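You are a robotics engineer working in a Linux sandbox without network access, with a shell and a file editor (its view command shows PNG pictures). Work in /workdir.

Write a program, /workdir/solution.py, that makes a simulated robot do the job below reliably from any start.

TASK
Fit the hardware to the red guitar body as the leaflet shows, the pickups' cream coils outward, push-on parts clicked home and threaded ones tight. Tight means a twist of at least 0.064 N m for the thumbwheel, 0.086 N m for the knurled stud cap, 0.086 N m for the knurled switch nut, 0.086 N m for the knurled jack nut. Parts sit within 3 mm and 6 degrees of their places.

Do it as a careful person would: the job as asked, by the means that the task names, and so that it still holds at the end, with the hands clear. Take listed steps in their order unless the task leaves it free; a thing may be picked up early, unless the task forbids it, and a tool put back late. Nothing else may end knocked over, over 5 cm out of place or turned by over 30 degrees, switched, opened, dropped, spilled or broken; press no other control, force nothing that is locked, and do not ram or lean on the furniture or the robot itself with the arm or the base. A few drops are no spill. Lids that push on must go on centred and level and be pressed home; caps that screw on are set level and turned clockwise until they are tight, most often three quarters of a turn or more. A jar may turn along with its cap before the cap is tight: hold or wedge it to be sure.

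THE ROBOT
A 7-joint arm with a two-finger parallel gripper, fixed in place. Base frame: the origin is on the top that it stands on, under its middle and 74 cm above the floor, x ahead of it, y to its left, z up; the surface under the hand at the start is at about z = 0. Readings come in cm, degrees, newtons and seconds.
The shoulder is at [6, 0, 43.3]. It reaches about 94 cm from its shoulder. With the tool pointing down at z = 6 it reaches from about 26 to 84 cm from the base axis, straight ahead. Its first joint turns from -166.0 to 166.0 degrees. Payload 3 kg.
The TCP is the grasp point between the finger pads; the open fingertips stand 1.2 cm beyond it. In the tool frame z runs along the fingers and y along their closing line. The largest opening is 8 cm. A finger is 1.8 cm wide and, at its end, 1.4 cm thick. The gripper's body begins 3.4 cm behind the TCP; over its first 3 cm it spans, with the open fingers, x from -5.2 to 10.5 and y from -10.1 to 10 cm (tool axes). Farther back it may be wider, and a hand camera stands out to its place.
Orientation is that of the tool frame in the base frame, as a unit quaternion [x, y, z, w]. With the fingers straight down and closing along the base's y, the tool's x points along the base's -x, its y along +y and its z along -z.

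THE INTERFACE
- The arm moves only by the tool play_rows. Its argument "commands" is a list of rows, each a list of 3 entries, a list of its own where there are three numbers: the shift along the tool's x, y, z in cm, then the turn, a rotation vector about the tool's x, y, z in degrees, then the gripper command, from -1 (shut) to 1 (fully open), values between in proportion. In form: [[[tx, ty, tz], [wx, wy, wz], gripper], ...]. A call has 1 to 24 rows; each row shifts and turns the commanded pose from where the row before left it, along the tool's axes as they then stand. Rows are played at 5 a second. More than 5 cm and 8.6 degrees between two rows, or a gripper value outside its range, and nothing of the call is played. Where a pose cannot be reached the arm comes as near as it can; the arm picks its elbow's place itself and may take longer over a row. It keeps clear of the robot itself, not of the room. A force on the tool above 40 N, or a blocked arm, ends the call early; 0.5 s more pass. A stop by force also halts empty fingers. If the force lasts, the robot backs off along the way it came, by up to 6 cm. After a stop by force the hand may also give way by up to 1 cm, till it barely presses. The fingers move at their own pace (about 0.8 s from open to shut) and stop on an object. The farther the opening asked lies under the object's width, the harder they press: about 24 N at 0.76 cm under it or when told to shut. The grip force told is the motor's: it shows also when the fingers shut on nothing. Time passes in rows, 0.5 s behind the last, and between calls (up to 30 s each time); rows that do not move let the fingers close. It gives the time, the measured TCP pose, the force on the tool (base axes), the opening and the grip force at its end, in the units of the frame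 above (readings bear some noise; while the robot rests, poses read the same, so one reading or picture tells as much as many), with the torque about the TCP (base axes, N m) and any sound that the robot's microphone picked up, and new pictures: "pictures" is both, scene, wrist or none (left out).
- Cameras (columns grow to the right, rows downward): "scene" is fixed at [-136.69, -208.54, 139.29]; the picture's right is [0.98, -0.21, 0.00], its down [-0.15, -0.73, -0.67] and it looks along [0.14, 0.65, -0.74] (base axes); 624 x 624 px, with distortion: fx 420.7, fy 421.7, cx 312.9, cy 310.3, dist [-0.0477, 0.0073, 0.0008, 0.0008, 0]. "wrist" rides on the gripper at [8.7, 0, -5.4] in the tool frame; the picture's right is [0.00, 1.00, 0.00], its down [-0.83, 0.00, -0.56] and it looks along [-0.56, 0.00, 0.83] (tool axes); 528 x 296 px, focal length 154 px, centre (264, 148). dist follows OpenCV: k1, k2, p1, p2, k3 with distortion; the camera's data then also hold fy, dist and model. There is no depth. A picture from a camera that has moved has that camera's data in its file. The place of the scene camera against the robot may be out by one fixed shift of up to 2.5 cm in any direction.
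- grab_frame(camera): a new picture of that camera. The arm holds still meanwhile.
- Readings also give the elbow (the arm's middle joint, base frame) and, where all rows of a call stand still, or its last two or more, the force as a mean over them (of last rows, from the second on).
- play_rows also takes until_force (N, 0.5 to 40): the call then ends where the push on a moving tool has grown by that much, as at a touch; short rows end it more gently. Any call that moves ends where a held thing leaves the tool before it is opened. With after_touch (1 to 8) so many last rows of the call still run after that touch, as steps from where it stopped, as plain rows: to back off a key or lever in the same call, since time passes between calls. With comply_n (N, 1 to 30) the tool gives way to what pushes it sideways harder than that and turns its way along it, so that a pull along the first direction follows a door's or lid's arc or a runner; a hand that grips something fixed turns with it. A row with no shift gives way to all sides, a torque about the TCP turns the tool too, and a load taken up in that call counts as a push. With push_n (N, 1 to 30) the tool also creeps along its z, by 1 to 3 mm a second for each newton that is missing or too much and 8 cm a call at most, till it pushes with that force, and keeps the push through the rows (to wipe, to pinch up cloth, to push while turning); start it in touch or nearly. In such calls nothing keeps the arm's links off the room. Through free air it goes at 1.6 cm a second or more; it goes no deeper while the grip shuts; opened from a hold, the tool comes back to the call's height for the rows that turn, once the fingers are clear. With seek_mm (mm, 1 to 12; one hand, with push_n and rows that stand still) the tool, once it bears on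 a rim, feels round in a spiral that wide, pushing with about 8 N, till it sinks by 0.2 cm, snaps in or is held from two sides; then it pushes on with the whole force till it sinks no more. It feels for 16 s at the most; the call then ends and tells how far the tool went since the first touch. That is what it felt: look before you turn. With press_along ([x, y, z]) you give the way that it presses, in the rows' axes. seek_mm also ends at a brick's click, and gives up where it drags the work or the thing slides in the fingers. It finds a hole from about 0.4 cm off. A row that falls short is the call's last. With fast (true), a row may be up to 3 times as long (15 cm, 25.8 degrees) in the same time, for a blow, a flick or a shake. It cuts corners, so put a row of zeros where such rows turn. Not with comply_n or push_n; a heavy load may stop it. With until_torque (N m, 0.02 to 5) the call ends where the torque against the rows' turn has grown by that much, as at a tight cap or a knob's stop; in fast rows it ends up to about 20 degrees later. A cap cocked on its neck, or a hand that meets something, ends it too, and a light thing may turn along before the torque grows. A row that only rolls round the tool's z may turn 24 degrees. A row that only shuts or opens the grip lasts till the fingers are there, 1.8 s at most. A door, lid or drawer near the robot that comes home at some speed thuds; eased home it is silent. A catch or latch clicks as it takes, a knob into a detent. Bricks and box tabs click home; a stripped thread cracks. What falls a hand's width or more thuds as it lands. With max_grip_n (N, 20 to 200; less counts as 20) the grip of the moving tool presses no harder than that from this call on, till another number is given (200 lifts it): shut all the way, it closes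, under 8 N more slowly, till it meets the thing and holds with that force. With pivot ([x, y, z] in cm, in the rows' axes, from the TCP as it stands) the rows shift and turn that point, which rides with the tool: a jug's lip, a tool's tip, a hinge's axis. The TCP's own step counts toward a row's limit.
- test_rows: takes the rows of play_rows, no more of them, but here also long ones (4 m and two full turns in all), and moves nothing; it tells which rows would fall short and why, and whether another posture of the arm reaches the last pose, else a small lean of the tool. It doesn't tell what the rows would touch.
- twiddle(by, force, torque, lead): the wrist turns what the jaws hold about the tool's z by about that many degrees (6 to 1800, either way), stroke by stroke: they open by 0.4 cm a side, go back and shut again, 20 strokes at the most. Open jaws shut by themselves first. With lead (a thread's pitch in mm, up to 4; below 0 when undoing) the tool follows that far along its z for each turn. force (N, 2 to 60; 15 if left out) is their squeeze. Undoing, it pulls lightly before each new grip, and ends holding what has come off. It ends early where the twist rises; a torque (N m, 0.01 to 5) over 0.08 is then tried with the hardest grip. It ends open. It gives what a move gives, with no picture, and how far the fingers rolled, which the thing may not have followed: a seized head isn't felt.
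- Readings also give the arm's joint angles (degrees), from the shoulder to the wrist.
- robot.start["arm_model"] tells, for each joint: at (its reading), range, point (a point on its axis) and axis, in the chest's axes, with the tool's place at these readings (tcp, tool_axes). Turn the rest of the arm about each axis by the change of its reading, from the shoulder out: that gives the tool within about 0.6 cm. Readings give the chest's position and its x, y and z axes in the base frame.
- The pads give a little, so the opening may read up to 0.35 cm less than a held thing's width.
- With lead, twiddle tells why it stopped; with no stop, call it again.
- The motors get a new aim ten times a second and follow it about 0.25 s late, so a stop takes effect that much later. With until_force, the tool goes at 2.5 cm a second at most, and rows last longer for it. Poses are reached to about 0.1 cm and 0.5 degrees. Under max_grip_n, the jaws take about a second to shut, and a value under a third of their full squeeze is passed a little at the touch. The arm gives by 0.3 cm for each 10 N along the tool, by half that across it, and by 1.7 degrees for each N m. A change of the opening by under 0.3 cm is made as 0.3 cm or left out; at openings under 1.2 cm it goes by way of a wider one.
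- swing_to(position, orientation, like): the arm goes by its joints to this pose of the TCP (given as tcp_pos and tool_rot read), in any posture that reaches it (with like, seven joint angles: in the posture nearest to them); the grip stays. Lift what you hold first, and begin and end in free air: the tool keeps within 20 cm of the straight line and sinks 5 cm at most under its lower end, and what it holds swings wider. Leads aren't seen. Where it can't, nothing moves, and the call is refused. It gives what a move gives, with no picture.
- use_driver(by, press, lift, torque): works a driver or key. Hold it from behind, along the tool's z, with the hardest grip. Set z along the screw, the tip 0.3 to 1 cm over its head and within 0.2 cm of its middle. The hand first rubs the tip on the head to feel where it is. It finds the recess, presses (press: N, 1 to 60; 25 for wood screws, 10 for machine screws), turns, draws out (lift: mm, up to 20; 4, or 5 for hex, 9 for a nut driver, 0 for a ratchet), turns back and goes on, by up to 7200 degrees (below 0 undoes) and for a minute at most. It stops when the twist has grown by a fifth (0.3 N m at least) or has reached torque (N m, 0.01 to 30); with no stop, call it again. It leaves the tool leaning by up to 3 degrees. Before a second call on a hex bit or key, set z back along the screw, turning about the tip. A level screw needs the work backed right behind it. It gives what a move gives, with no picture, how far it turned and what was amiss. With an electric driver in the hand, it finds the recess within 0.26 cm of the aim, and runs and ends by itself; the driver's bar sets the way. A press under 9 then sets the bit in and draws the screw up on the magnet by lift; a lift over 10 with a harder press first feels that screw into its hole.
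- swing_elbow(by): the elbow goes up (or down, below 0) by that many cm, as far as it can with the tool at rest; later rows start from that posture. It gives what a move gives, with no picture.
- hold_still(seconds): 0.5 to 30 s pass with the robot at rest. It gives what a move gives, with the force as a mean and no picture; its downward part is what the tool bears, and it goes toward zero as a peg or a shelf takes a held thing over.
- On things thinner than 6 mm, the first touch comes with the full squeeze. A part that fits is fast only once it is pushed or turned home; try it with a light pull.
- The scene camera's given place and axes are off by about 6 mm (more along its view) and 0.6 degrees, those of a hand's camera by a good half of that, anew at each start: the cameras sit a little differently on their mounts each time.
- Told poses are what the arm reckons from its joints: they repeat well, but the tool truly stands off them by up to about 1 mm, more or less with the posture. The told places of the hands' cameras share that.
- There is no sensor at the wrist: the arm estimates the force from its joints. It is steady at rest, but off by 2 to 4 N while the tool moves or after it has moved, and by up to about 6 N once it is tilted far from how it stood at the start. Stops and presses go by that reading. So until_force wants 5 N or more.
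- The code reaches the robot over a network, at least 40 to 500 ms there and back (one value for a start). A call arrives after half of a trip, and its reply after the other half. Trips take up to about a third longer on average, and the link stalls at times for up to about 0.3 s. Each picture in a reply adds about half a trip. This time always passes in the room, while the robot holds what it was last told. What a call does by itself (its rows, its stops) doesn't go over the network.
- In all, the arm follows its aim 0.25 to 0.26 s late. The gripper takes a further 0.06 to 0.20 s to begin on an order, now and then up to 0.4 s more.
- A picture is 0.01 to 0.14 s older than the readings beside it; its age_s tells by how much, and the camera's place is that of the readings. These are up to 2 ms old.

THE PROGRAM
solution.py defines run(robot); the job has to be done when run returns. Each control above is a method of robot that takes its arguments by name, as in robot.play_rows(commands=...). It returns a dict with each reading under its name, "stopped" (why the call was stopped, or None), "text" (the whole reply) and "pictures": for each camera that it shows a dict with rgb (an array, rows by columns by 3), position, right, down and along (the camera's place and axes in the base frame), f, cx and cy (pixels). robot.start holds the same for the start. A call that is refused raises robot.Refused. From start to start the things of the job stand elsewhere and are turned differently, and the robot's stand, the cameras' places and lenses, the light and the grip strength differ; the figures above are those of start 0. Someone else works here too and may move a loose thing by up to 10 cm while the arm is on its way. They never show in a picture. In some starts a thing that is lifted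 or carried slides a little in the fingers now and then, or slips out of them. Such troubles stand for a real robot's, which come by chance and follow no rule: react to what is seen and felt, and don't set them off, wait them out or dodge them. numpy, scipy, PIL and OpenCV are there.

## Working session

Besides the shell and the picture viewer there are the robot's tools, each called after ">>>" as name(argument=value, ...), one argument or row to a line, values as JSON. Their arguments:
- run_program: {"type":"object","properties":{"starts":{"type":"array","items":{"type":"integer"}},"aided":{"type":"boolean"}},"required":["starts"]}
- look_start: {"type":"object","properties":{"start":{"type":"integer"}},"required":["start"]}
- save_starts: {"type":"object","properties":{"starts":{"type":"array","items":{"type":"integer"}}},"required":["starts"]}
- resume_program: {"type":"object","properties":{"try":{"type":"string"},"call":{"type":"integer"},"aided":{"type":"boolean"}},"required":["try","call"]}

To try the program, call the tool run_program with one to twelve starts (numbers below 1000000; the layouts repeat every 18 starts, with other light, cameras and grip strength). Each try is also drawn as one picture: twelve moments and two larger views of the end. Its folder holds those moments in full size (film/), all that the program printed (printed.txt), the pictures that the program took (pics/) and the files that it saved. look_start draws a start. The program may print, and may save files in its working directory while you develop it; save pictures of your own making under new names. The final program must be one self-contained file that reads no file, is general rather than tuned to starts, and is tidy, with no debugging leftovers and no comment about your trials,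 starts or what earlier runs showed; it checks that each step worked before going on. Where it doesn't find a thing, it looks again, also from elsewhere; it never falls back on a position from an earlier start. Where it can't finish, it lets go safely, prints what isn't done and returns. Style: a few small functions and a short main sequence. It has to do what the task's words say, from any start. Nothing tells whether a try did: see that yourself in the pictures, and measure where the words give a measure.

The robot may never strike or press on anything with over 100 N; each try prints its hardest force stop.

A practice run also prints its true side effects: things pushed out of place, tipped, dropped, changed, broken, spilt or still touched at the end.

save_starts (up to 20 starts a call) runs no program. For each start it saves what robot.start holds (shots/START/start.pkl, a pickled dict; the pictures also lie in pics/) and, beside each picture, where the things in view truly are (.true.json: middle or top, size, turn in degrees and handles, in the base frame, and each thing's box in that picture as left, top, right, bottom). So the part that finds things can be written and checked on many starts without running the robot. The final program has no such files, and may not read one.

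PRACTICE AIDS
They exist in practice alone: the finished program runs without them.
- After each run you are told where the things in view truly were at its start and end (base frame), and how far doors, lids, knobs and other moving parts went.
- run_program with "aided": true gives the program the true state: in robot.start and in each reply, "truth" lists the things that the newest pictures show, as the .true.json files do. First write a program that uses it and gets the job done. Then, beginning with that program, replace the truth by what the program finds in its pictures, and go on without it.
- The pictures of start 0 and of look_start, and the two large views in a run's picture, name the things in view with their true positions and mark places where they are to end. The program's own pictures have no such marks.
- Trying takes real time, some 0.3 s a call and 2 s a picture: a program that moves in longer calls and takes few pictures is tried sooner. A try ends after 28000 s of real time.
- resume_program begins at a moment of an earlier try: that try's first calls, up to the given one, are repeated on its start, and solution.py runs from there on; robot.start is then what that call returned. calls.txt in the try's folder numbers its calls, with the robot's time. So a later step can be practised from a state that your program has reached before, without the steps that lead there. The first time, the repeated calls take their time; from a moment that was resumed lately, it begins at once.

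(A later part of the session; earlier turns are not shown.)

>>> run_program(
  starts=[44,47,55],
  aided=true,
)

```text
start 44: the program ran to its end; ended at 1358 s after 854 calls; force stops 0; side effects: none; picture: runs/042_start44/film.png
truly, at the start (base frame, cm): guitar body middle [30.2, -15.2, 3.2], turned -137.0 degrees; pickup middle [5.8, -33.2, 1.2], turned -45.0 degrees; pickup middle [-5.0, -47.8, 1.2], turned -153.0 degrees; tailpiece middle [45.5, 15.1, 0.7], turned 83.0 degrees; saddle bridge middle [62.1, 24.1, 0.7], turned -73.0 degrees; control plate middle [62.9, 1.4, 1.8], turned -135.0 degrees; switch disc middle [61.2, 8.1, 1.8], turned -135.0 degrees; jack plate middle [55.5, 2.5, 1.8], turned -135.0 degrees; pickup ring middle [11.0, -45.2, 2.1], turned -47.0 degrees; pickup ring middle [15.0, -49.5, 2.1], turned -47.0 degrees; thumbwheel middle [58.3, 13.1, 1.9], turned -135.0 degrees; knurled stud cap middle [44.1, 22.6, 0.6], turned -19.0 degrees; thumbwheel middle [54.8, 9.5, 1.9], turned -135.0 degrees; knurled stud cap middle [71.1, -0.2, 0.6], turned -136.0 degrees; knurled jack nut middle [51.3, 6.0, 2.0], turned -135.0 degrees; parts board middle [59.0, 5.3, 1.1], turned -135.0 degrees
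truly, at the end (base frame, cm): guitar body middle [30.2, -15.2, 3.2], turned -137.0 degrees; pickup middle [5.8, -33.2, 1.2], turned -45.0 degrees; pickup middle [-5.0, -47.8, 1.2], turned -153.0 degrees; pickup ring middle [11.0, -45.2, 2.1], turned -47.0 degrees; pickup ring middle [15.0, -49.5, 2.1], turned -47.0 degrees; tone knob middle [-6.3, -21.6, 0.7], turned -74.0 degrees; volume knob middle [-8.0, -33.9, 0.7], turned -70.0 degrees; tone knob middle [-17.0, -33.9, 0.7], turned 128.0 degrees; switch tip middle [0.9, -52.0, 0.5], turned -116.0 degrees; parts board middle [11.3, -45.5, 1.1], turned -137.0 degrees
One viewpoint is left out: the robot refused a move (it found no way there; nothing moved).
One viewpoint is left out: the robot refused a move (it found no way there; nothing moved).

start 47: the program ran to its end; ended at 1262 s after 749 calls; force stops 0; side effects: none; picture: runs/042_start47/film.png
truly, at the start (base frame, cm): guitar body middle [33.2, 15.8, 3.2], turned -91.0 degrees; pickup middle [24.2, -23.5, 1.2], turned -140.0 degrees; pickup middle [38.5, -32.4, 1.2], turned 46.0 degrees; tailpiece middle [12.5, 56.4, 0.7], turned -179.0 degrees; saddle bridge middle [22.3, 62.3, 0.7], turned -164.0 degrees; control plate middle [44.7, 53.8, 1.8], turned -102.0 degrees; switch disc middle [39.5, 58.4, 1.8], turned -102.0 degrees; jack plate middle [37.9, 50.6, 1.8], turned -102.0 degrees; pickup ring middle [45.3, -16.7, 2.1], turned -4.0 degrees; pickup ring middle [51.2, -17.2, 2.1], turned -4.0 degrees; thumbwheel middle [34.4, 61.1, 1.9], turned -102.0 degrees; knurled stud cap middle [26.6, 47.5, 0.6], turned 169.0 degrees; thumbwheel middle [33.4, 56.2, 1.9], turned -102.0 degrees; knurled stud cap middle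 [22.4, 44.8, 0.6], turned -149.0 degrees; volume knob middle [19.6, -9.8, 0.7], turned -27.0 degrees; tone knob middle [7.0, -32.2, 0.7], turned -61.0 degrees
truly, at the end (base frame, cm): guitar body middle [33.2, 15.8, 3.2], turned -91.0 degrees; pickup middle [24.2, -23.5, 1.2], turned -140.0 degrees; pickup middle [38.5, -32.4, 1.2], turned 46.0 degrees; tailpiece middle [12.5, 56.4, 0.7], turned -179.0 degrees; saddle bridge middle [22.3, 62.3, 0.7], turned -164.0 degrees; control plate middle [44.7, 53.8, 1.8], turned -102.0 degrees; switch disc middle [39.5, 58.4, 1.8], turned -102.0 degrees; jack plate middle [37.9, 50.6, 1.8], turned -102.0 degrees; pickup ring middle [45.3, -16.7, 2.1], turned -4.0 degrees; pickup ring middle [51.2, -17.2, 2.1], turned -4.0 degrees; tone knob middle [7.1, -40.0, 0.7], turned -65.0 degrees; volume knob middle [28.2, -37.2, 0.7], turned -144.0 degrees; knurled switch nut middle [39.8, -12.3, 2.0], turned -94.0 degrees; parts board middle [45.7, -16.7, 1.1], turned -94.0 degrees

start 55: the program ran to its end; ended at 1640 s after 852 calls; force stops 0; side effects: none; picture: runs/042_start55/film.png
truly, at the start (base frame, cm): guitar body middle [30.1, 12.7, 3.2], turned -91.0 degrees; pickup middle [17.7, -16.1, 1.2], turned 57.0 degrees; pickup middle [18.8, -27.7, 1.2], turned -92.0 degrees; control plate middle [49.2, 48.5, 1.8], turned -76.0 degrees; switch disc middle [42.6, 50.5, 1.8], turned -76.0 degrees; jack plate middle [44.4, 42.7, 1.8], turned -76.0 degrees; pickup ring middle [47.7, -20.9, 2.1], turned -21.0 degrees; pickup ring middle [53.2, -23.1, 2.1], turned -21.0 degrees; thumbwheel middle [36.9, 50.7, 1.9], turned -76.0 degrees; knurled stud cap middle [30.3, 58.1, 0.6], turned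 155.0 degrees; thumbwheel middle [38.0, 45.8, 1.9], turned -76.0 degrees; volume knob middle [35.7, -36.2, 0.7], turned 58.0 degrees; knurled switch nut middle [43.7, -15.1, 2.0], turned -111.0 degrees; knurled jack nut middle [39.2, 41.0, 2.0], turned -76.0 degrees; leaflet middle [61.2, 12.7, 13.3], turned -91.0 degrees
truly, at the end (base frame, cm): guitar body middle [30.1, 12.7, 3.2], turned -91.0 degrees; pickup middle [17.7, -16.1, 1.2], turned 57.0 degrees; pickup middle [18.8, -27.7, 1.2], turned -92.0 degrees; control plate middle [49.2, 48.5, 1.8], turned -76.0 degrees; pickup ring middle [47.7, -20.9, 2.1], turned -21.0 degrees; pickup ring middle [53.2, -23.1, 2.1], turned -21.0 degrees; volume knob middle [35.7, -36.2, 0.7], turned 58.0 degrees; volume knob middle [28.0, -43.1, 0.7], turned -40.0 degrees; tone knob middle [19.2, -39.8, 0.7], turned -37.0 degrees; parts board middle [48.0, -21.1, 1.1], turned -111.0 degrees
```

```bash
cd /workdir/dev; for d in ../runs/042*; do echo $d; awk '/^survey/{n++} n>=1' $d/dbg.txt | grep '^====\|TROUBLE\|Error\|^again.* [345] \|^found.*\(SIDE\|INV\|WRONG\)' | sed 's/moved \[[^]]*\]//; s/foot.*tilt/tilt/; s/again //; s/support/s/; s/  */ /g' | grep -v '\] tilt 0$' | cut -c1-120; done
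```

```text
../runs/042_start44
found stud cap SIDE [39.8 26. 0. ] 0.51 
found black knob SIDE [ -5.2 -30.6 0. ] 0.39 
found cream knob SIDE [-17. -33.8 0. ] 0.32 
found black knob SIDE [-21.2 -8.8 0. ] 0.38 WRONG 22.3
==== righting stud cap
stud cap 5 1.16 s 0.38 SIDE | off [-0.01 0.03] tilt 87
stud cap 5 1.59 s 0.56 INVERTED | off [-0.08 0.05] tilt 180
stud cap 5 1.2 s 0.44 SIDE | off [-0.01 -0.03] tilt 87
==== righting cream knob
cream knob 5 1.16 s 0.45 SIDE | off [0.01 0.03] tilt 90
==== righting black knob
black knob 5 1.05 s 0.37 SIDE | off [-0.05 0.03] tilt 90
black knob 4 1.06 s 0.66 SIDE 
TROUBLE the black knob is not where it was
../runs/042_start47
found stud cap SIDE [18.83 44.03 0. ] 0.61 
found cream knob INVERTED [ 5.2 -19.8 0. ] 0.45 
found black knob SIDE [ 27.85 -37.35 0. ] 0.44 
found cream knob SIDE [ 7.25 -34.55 0. ] 0.54 
==== righting stud cap
stud cap 5 1.22 s 0.4 SIDE | off [ 0.01 -0.05] tilt 87
==== righting cream knob
cream knob 5 1.21 s 0.42 SIDE | off [-0.04 -0.05] tilt 90
==== righting black knob
black knob 5 1.19 s 0.48 SIDE | off [ 0.04 -0.01] tilt 90
black knob 5 1.14 s 0.46 INVERTED | off [ 0.04 -0.03] tilt 180
black knob 5 1.24 s 0.48 SIDE | off [-0.04 0.05] tilt 90
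../runs/042_start55
found stud cap SIDE [28.03 43.73 0. ] 0.55 
found cream knob SIDE [ 19.05 -40.25 0. ] 0.36 
found black knob SIDE [ 28.05 -43.25 0. ] 0.43 
==== righting stud cap
stud cap 5 1.16 s 0.35 SIDE | off [0.1 0.01] tilt 87
==== righting cream knob
cream knob 5 1.08 s 0.35 SIDE | off [ 0. -0.06] tilt 90
cream knob 5 1.21 s 0.3 INVERTED | off [-0.09 -0.07] tilt 180
cream knob 5 1.23 s 0.43 SIDE | off [-0.06 -0.13] tilt 90
==== righting black knob
black knob 5 1.17 s 0.44 SIDE | off [ 0.04 -0.14] tilt 90
black knob 5 0.97 s 0.3 INVERTED | off [ 0.08 -0.07] tilt 180
black knob 5 1.14 s 0.38 SIDE | off [ 0. -0.1] tilt 90
```

```bash
cd /workdir/dev; ls; wc -l src/*; cat src/p1_geometry.py src/p2_models.py
```

```text
E.pkl
S.py
base0.py
base1.py
base2.py
bodyortho.npy
build.py
e.py
ed.py
f.sh
fit.py
kin.py
lay.py
layouts.py
leaf.py
leaf2.py
m1.py
m2.py
m3.py
m4.py
map.py
mksurveys.py
scenes.pkl
show.sh
src
src_c8
src_c9
surveys.pkl
t.py
t10.py
t11.py
t12.py
t13.py
t14.py
t15.py
t16.py
t17.py
t18.py
t19.py
t2.py
t20.py
t21.py
t22.py
t23.py
t24.py
t25.py
t26.py
t27.py
t28.py
t29.py
t3.py
t30.py
t31.py
t32.py
t33.py
t34.py
t4.py
t5.py
t6.py
t7.py
t8.py
t9.py
truth.json
util.py
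x008.npy
x1.py
x_swing.py
x_tumble.py
   72 src/dev_hooks.py
  161 src/p1_geometry.py
  173 src/p2_models.py
  287 src/p3_vision.py
  171 src/p4_scene.py
  181 src/p5_arm.py
  250 src/p6_planner.py
  401 src/p7_job.py
 1696 total
"""Fits the hardware to the red guitar body, in the order of the leaflet.

Lengths are in cm and angles in degrees. A pose is a 4x4 matrix, in the base frame unless said otherwise.
"""
from collections import namedtuple
from contextlib import suppress
from copy import copy, deepcopy
from dataclasses import dataclass, field
from functools import lru_cache
from itertools import islice, product

import cv2
import numpy as np
from scipy.interpolate import CubicSpline
from scipy.ndimage import gaussian_filter1d
from scipy.optimize import least_squares, linear_sum_assignment
from scipy.spatial import cKDTree
from scipy.spatial.transform import Rotation
from scipy.special import expit

inv, norm = np.linalg.inv, np.linalg.norm


class Trouble(Exception):
    """Something did not go as it should; the step may be tried again."""


class Cramped(Trouble):
    """There is no room for the hand to take a part."""


class Refusal(Trouble):
    """The robot would not make a move, or not all of it."""


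# ---------------------------------------------------------------- geometry

X, Y, Z = range(3)


def turn(axis, degrees):
    """Turn about one axis; an array of angles gives an array of poses."""
    angle = np.radians(degrees)
    pose = np.tile(np.eye(4), np.shape(angle) + (1, 1))
    i, j = (axis + 1) % 3, (axis + 2) % 3
    pose[..., i, i] = pose[..., j, j] = np.cos(angle)
    pose[..., j, i], pose[..., i, j] = np.sin(angle), -np.sin(angle)
    return pose


def spins(period):
    return turn(Z, np.arange(0, 360, period))


def at(x=0.0, y=0.0, z=0.0, yaw=0.0):
    pose = turn(Z, yaw)
    pose[:3, 3] = x, y, z
    return pose


def motion(values):
    """Pose of a shift (three numbers) and a rotation vector (three more)."""
    pose = at(*values[:3])
    pose[:3, :3] = Rotation.from_rotvec(values[3:6], degrees=True).as_matrix()
    return pose


def rotation_vector(pose):
    return Rotation.from_matrix(pose[:3, :3]).as_rotvec(degrees=True)


def apply(pose, points):
    return np.asarray(points) @ pose[:3, :3].T + pose[:3, 3]


def unit(vectors):
    return vectors / norm(vectors, axis=-1, keepdims=True)


def wrap(degrees, period=360):
    return (degrees + period / 2) % period - period / 2


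def heading(vector):
    return np.degrees(np.arctan2(vector[1], vector[0]))


def lattice(*axes):
    return np.stack(np.meshgrid(*axes, indexing="ij"), -1)


def raised(xy, z):
    return np.concatenate([xy, np.broadcast_to(z, xy.shape[:-1])[..., None]], -1)


def flat(pose):
    """The pose on the table that lies under this one."""
    return at(*pose[:2, 3], 0, heading(pose[:2, 0]))


def between(start, goal, step, degrees=8):
    """Poses on the straight way from one pose to another, at most `step` and `degrees` apart."""
    shift, twist = goal[:3, 3] - start[:3, 3], rotation_vector(inv(start) @ goal)
    shares = np.linspace(0, 1, 2 + int(max(norm(shift) / step, norm(twist) / degrees)))
    return np.array([at(*shift * share) @ start @ motion([0, 0, 0, *twist * share]) for share in shares])


def pointing_down(pitch=0.0):
    """Fingers down and closing along y, the camera looking along +x; a negative pitch raises the camera."""
    return turn(Y, 180 - pitch)


class Block(namedtuple("Block", "x y half_x half_y radius bottom top colour")):
    """An upright prism with rounded corners. One without a colour is a hole in those before it."""

    def outside(self, xy):
        """Signed distance from the rim, seen from above."""
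        excess = np.abs(xy - (self.x, self.y)) - (self.half_x - self.radius, self.half_y - self.radius)
        return norm(np.maximum(excess, 0), axis=-1) + np.minimum(excess.max(-1), 0) - self.radius

    def rim(self):
        """Points along the rim, anticlockwise."""
        angles = np.radians(np.arange(3, 366, 6))
        outward = np.c_[np.cos(angles), np.sin(angles)]
        corners = np.sign(outward) * (self.half_x - self.radius, self.half_y - self.radius)
        return evenly(corners + self.radius * outward + (self.x, self.y))


class Slab:
    """An upright prism with a smooth outline through the given points."""

    def __init__(self, points, bottom, top, colour):
        self.bottom, self.top, self.colour = bottom, top, colour
        knots = np.r_[0, np.cumsum(norm(np.diff(points, axis=0), axis=1) ** 0.5)]
        curve = CubicSpline(knots, points)(np.linspace(0, knots[-1], 600))
        self.outline = evenly(np.vstack([curve, curve[:1]]), 500)
        self.tree = cKDTree(self.outline)
        self.outward = unit(np.roll(self.outline, -1, 0) - np.roll(self.outline, 1, 0))[:, ::-1] * (1, -1)

    def outside(self, xy):
        distance, nearest = self.tree.query(xy)
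        return distance * np.sign(((xy - self.outline[nearest]) * self.outward[nearest]).sum(-1))

    def rim(self):
        return self.outline[::2]


def evenly(loop, count=None):
    """Evenly spaced points along a line that ends where it began."""
    length = np.r_[0, np.cumsum(norm(np.diff(loop, axis=0), axis=1))]
    places = np.linspace(0, length[-1], count or int(np.clip(length[-1] / 0.15, 12, 90)), endpoint=False)
    return np.stack([np.interp(places, length, column) for column in loop.T], 1)


def disc(radius, bottom, top, colour, x=0.0, y=0.0):
    return Block(x, y, radius, radius, radius, bottom, top, colour)


def hole(radius, top, x=0.0, y=0.0):
    return disc(radius, top, top, None, x, y)


# ---------------------------------------------------------------- the things

TABLE, RED, WOOD, BRASS, ORANGE, CREAM, CHROME, BLACK = range(8)
LIGHT, PALE, GLINT = 8, 9, 10  # all but TABLE and BLACK; BRASS, CREAM or CHROME; CHROME or a bright spot on grey
TINTS = np.array([  # log brightness, red over green and green over blue, each relative to the table
    (0, 0, 0), (-.18, .68, .06), (.03, .29, .40), (.1, .27, .76), (-.04, .53, .58), (.56, .1, .26),
    (.6, .03, .05), (-.68, .04, .05)])
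BOARD_TOP, PEG_TOP, BODY_TOP = 0.8, 1.7, 4.2
FINGERTIP = 1.2

# The tool's pose in the frame of the part. With `aside`, the hand stands off to one side and the jaws sweep the part in.
Grip = namedtuple("Grip", "pose width cost aside", defaults=[0.0])


@dataclass(eq=False)
class Kind:
    """A thing as it lies at rest: the origin is under its middle."""
    name: str
    blocks: list
    period: int = 360                  # it looks the same after this turn
    grips: list = field(default_factory=list)
    pegged: bool = False               # it waits on the pegs of a board
    drop: float = 0.0                  # it may be let go this far over its seat
    rest: float = 0.0                  # how far over its seat it stands before it is pushed or turned home
    turns: int = 0                     # length of its thread
    torque: float = 0.0                # twist that counts as tight, N m
    twist_at: float = 0.0              # height of the TCP over its seat for the last turns
    click: float = 0.0                 # push that clicks it home, N
    presses: list = ()                 # ways to set the fingertips on it for that
    upend: np.ndarray = field(default_factory=lambda: np.eye(4))  # its frame, seen from its seat
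    hull: np.ndarray = None            # points that span its silhouette, if it has no flat face on top
    righted: "Kind" = None             # if it has fallen over: how it lies after a quarter turn that lifts its +x side

    def __post_init__(self):
        self.solids = [block for block in self.blocks if block.colour is not None]
        self.points = np.vstack([raised(block.rim()[::2], z) for block in self.solids for z in (block.bottom, block.top)])
        self.radius, self.height = norm(self.points[:, :2], axis=1).max(), self.points[:, 2].max()


@dataclass(eq=False)
class Thing:
    kind: Kind
    pose: np.ndarray


def grips(width, sole, x=0.0, y=0.0, yaw=0.0, pitches=(0,), cost=0.0):
    """Ways to pinch a part at (x, y), with the lowest edge of the fingers `sole` over its foot."""
    ways = []
    for pitch in pitches:
        tool = pointing_down(pitch) @ at(-.6 * np.clip(pitch / 45, -1, 1), 0, -.8)
        lowest = apply(tool, [(-.9, 0, FINGERTIP), (.9, 0, FINGERTIP)])[:, 2].min()
        ways.append(Grip(at(x, y, sole - lowest, yaw) @ tool, width, cost + abs(pitch) / 10))
    return ways


@lru_cache(None)
def rough_grips(kind):
    """Further ways to get hold of a part in an awkward place, good only for moving it; the easiest first."""
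    ways = []
    for yaw in np.arange(0, 360, 7.5 if kind.radius < 2 else 90):
        long, width, _ = np.ptp(apply(at(yaw=-yaw), kind.points), axis=0)
        room = min(3.6 - width / 2, 2.8)
        for along, aside in product((0, -1, 1), (0, -.5, .5, -1, 1)):
            x, y = at(yaw=yaw)[:2, 0] * along * np.clip(long / 2 - 1.3, .5, 4)
            ways += [way._replace(aside=aside * room) for way in
                     grips(width, min(kind.height / 10, .15), x, y, yaw, (0, 25, -25, -45, -52),
                           cost=2 * abs(along) + abs(aside * room) + 2 * (kind is TIP) * width) if room > 0]
    return sorted(ways, key=lambda way: way.cost)


def lying(profile, lean):
    """Pose and surface points of a turned shape, given as (height, radius) pairs, that lies on its side."""
    length, radius = np.max(profile, axis=0)
    pose = at(z=radius - length * np.radians(lean) / 4) @ turn(Y, 90 - lean) @ at(z=-length / 2)
    spins = turn(Z, np.arange(0, 360, 15))
    return pose, apply(pose, np.vstack([spins[:, :3, :3] @ (r, 0, z) for z, r in profile]))


def tumbles(kind):
    """The ways in which a cap or a knob may lie after a fall: upright, on its side or upside down."""
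    def turning(middle):
        return [way for yaw, pitch in ((0, -50), (180, 30)) for way in grips(kind.grips[0].width, middle - .52, yaw=yaw, pitches=(pitch,))]

    radius, height, colour = kind.radius, kind.height, kind.blocks[0].colour
    _, hull = lying([(0, radius), (height, radius)], 0)
    blocks = [Block(0, 0, height / 2, half * radius, .1, 0, top * radius, colour) for half, top in ((1, 1.4), (.3, 2))]
    on_side = Kind(kind.name, blocks, 360, turning(radius), hull=hull[hull[:, 2] > .7 * radius], righted=kind)
    return kind, on_side, Kind(kind.name, [disc(radius, 0, height, colour), hole(.32, height)], 15, turning(height / 2), righted=on_side)


LEANS = (0, -15, 15, -30, -45)


def on_peg(width, below):
    """Grips that reach below a part while it is on its peg, and grips for when it lies flat."""
    return grips(width, -below, pitches=(0, 15)) + grips(width, .03, pitches=(0, 15), cost=2)


WHEEL = Kind("thumbwheel", [disc(.88, 0, .4, BRASS), hole(.25, .4)], 15, on_peg(1.75, .5),
             pegged=True, rest=.4, turns=6, torque=.064, twist_at=1.05)
TAILPIECE = Kind("tailpiece", [Block(0, 0, 5, .85, .85, 0, .8, CHROME), hole(.35, .8, -4.1), hole(.35, .8, 4.1),
                               Block(0, 0, 2.88, .8, .1, .8, 1.4, CHROME)], 180, grips(1.7, .15, pitches=LEANS))
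CAP = Kind("stud cap", [disc(.8, 0, 1.05, GLINT), disc(.68, 1.05, 1.25, GLINT)], 15,
           grips(1.55, .4) + grips(1.55, .1, pitches=LEANS[1:]), rest=.33, turns=3, torque=.086, twist_at=1.95)
BRIDGE = Kind("bridge", [Block(0, 0, 4.3, .6, .6, 0, .7, PALE), hole(.24, .7, -3.7), hole(.24, .7, 3.7),
                         Block(0, 0, 3.1, .6, .1, .7, 1.0, PALE), Block(0, 0, 3.05, .22, .05, 1.0, 1.25, PALE)],
              180, grips(1.2, .15, pitches=LEANS))
PICKUP = Kind("pickup", [Block(-.95, 0, .95, 3.45, .95, 0, 2.3, BLACK), Block(.95, 0, .95, 3.45, .95, 0, 2.3, CREAM)]
              + [disc(.27, 2.3, 2.3, CHROME, -.95, y) for y in np.arange(-2.5, 3)], 360,
              [way for yaw in range(0, 360, 90) for way in grips(3.8 if yaw % 180 else 6.9, 1.4, yaw=yaw, pitches=LEANS[:3])],
              drop=.6)
RING = Kind("pickup ring", [Block(0, 0, 2.3, 4.45, .4, 0, .7, CREAM), Block(0, 0, 1.93, 3.5, .1, .7, .7, None)], 180,
            grips(.9, .3, y=-3.98) + grips(.9, .3, y=3.98), pegged=True, drop=.75, rest=.05, click=20,
            presses=grips(7.2, .7, pitches=LEANS) + grips(4.1, .7, yaw=90, pitches=LEANS, cost=4))
DISC = Kind("switch disc", [disc(1.7, 0, .2, CREAM), hole(.62, .2)], 15, on_peg(3.35, .2), pegged=True, drop=.3)
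SWITCH_NUT = Kind("switch nut", [disc(.98, 0, .6, BRASS), hole(.6, .6)], 15, on_peg(1.95, .3),
                  pegged=True, rest=.52, turns=6, torque=.086, twist_at=1.38)
JACK_PLATE = Kind("jack plate", [Block(0, 0, 1.8, 1.8, .5, 0, .2, BLACK), hole(.5, .2)], 90, on_peg(3.6, .2),
                  pegged=True, drop=.3)
JACK_NUT = Kind("jack nut", [disc(.83, 0, .6, CHROME), hole(.5, .6)], 15, on_peg(1.7, .3),
                pegged=True, rest=.52, turns=6, torque=.086, twist_at=1.38)
CONTROL_PLATE = Kind("control plate", [Block(0, 0, 7.9, 1.7, 1.7, 0, .2, CHROME)]
                     + [hole(.48, .2, x) for x in (-6, -2, 2, 6)], 180,
                     [way for x in (0, -4, 4, -6, 6) for way in grips(3.4, -.2, x, cost=abs(x) / 4)
                      + grips(3.4, .03, x, cost=3 + abs(x) / 4)], pegged=True, drop=.8)
CREAM_KNOB, BLACK_KNOB = (
    Kind(name, [disc(1.2, 0, 1.2, colour), disc(1.1, 1.2, 1.4, colour), disc(.7, 1.4, 1.4, BRASS)], 15,
         grips(2.4, .7) + grips(2.4, .45, pitches=LEANS[1:]), drop=.2, rest=.1, click=14,
         presses=grips(0, 1.4, pitches=LEANS))
    for name, colour in (("cream knob", CREAM), ("black knob", BLACK)))
TIP_AT_REST, TIP_HULL = lying([(0, .37), (1.28, .51), (1.68, .3)], 5)
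TIP = Kind("switch tip", [Block(0, 0, .85, .48, .4, 0, .95, ORANGE)], 360,
           [Grip(at(.3, 0, .52) @ pointing_down(-50) @ at(.6, 0, -.9), 1.0, 0)],
           rest=.3, click=20, presses=grips(0, 1.68, pitches=LEANS), upend=inv(TIP_AT_REST), hull=TIP_HULL)

TUMBLES = {kind.name: tumbles(kind) for kind in (CAP, CREAM_KNOB, BLACK_KNOB)}

POSTS, STUDS = [(-5.91, 3.7), (-5.91, -3.7)], [(-10.51, 4.1), (-10.51, -4.1)]
SWITCH, JACK, CAVITIES = (15.08, 9.99), (-16.7, 6.6), (-1.53, 8.69)
CONTROLS = at(-8.72, -10.84, BODY_TOP, 8)
SHAFTS = [tuple(apply(CONTROLS, (x, 0, 0))[:2]) for x in (-6, -2, 2, 6)]
OUTLINE = [
    (19.0, 2.9), (17.9, 3.7), (16.9, 5.5), (17.73, 7.35), (20.48, 8.96), (21.52, 10.95), (20.16, 12.55), (16.25, 13.64),
    (11.04, 12.58), (6.38, 11.06), (1.75, 11.78), (-3.2, 14.66), (-9.1, 16.24), (-14.51, 15.21), (-18.44, 11.92),
    (-20.73, 6.88), (-21.41, .07), (-20.44, -6.79), (-18.15, -11.87), (-14.37, -15.13), (-9.42, -16.26), (-3.53, -14.91),
    (.65, -12.15), (4.86, -10.69), (9.48, -11.71), (13.57, -12.65), (17.19, -11.63), (18.18, -10.36), (17.62, -8.67),
    (15.69, -7.67), (14.41, -6.09), (15.28, -4.18), (17.7, -3.68), (19.1, -2.9)]
BODY = Kind("guitar body", [Slab(OUTLINE, 0, BODY_TOP, RED)]
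            + [Block(x, 0, 2, 3.55, .3, BODY_TOP, BODY_TOP, None) for x in CAVITIES]
            + [Block(16.3, 0, 4, 2.75, .4, BODY_TOP, BODY_TOP, None)])
FITTINGS = Kind("fittings of the body", [disc(.45, BODY_TOP, 6.2, CHROME, *xy) for xy in POSTS + STUDS]
                + [disc(.45, BODY_TOP, 5.4, BRASS, *xy) for xy in SHAFTS]
                + [disc(.6, BODY_TOP, 6.35, CHROME, *SWITCH), disc(.5, BODY_TOP, 5.05, CHROME, *JACK)]
                + [disc(.8, 1.4, 2.8, CHROME, *xy) for xy in ((-22, 0), (22.1, 10.8))])
BOARD = Kind("parts board", [Block(0, 0, 8, 8.5, .05, 0, BOARD_TOP, LIGHT)], 180)
LEAFLET_FOOT = Kind("leaflet", [Block(0, 0, 21, 7, .1, 0, 0, LIGHT)], 180)
LEAFLET = Kind("leaflet", [Block(0, 8.8 + z * .29, 22.5, 11.2 - z * .29, .1, z - 2, z, LIGHT) for z in range(2, 30, 2)],
               hull=np.array([(x, z * .577, z) for x in (-21, 21) for z in (0, 26.4)]))
STAND = Kind("robot stand", [disc(11, 0, 7, BLACK), Block(-2.42, 4.3, 17.08, 17.4, .1, 7, 10, BLACK),
                             Block(6, 0, 10.4, 9.6, 9.6, 10, 30, BLACK)])

SEARCH_ORDER = ([CONTROL_PLATE], [RING], [PICKUP], [TAILPIECE, BRIDGE], [DISC], [JACK_PLATE],
                [CREAM_KNOB, BLACK_KNOB, WHEEL, SWITCH_NUT, TIP, CAP, JACK_NUT])
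STEPS = (  # what the leaflet shows: each part with its seat in the frame of the body
    [(WHEEL, at(*xy, 4.7)) for xy in POSTS] + [(TAILPIECE, at(STUDS[0][0], 0, 4.6, 90))]
    + [(CAP, at(*xy, 5.4)) for xy in STUDS] + [(BRIDGE, at(POSTS[0][0], 0, 5.1, 90))]
    + [(PICKUP, at(CAVITIES[0], 0, 2.9, 180)), (PICKUP, at(CAVITIES[1], 0, 2.9))]
    + [(RING, at(x, 0, BODY_TOP)) for x in CAVITIES]
    + [(DISC, at(*SWITCH, BODY_TOP)), (SWITCH_NUT, at(*SWITCH, 4.4)), (TIP, at(*SWITCH, 5.45))]
    + [(JACK_PLATE, at(*JACK, BODY_TOP)), (JACK_NUT, at(*JACK, 4.4)), (CONTROL_PLATE, CONTROLS)]
    + [(kind, at(*xy, 4.6)) for kind, xy in zip((CREAM_KNOB, BLACK_KNOB) * 2, SHAFTS)])
```

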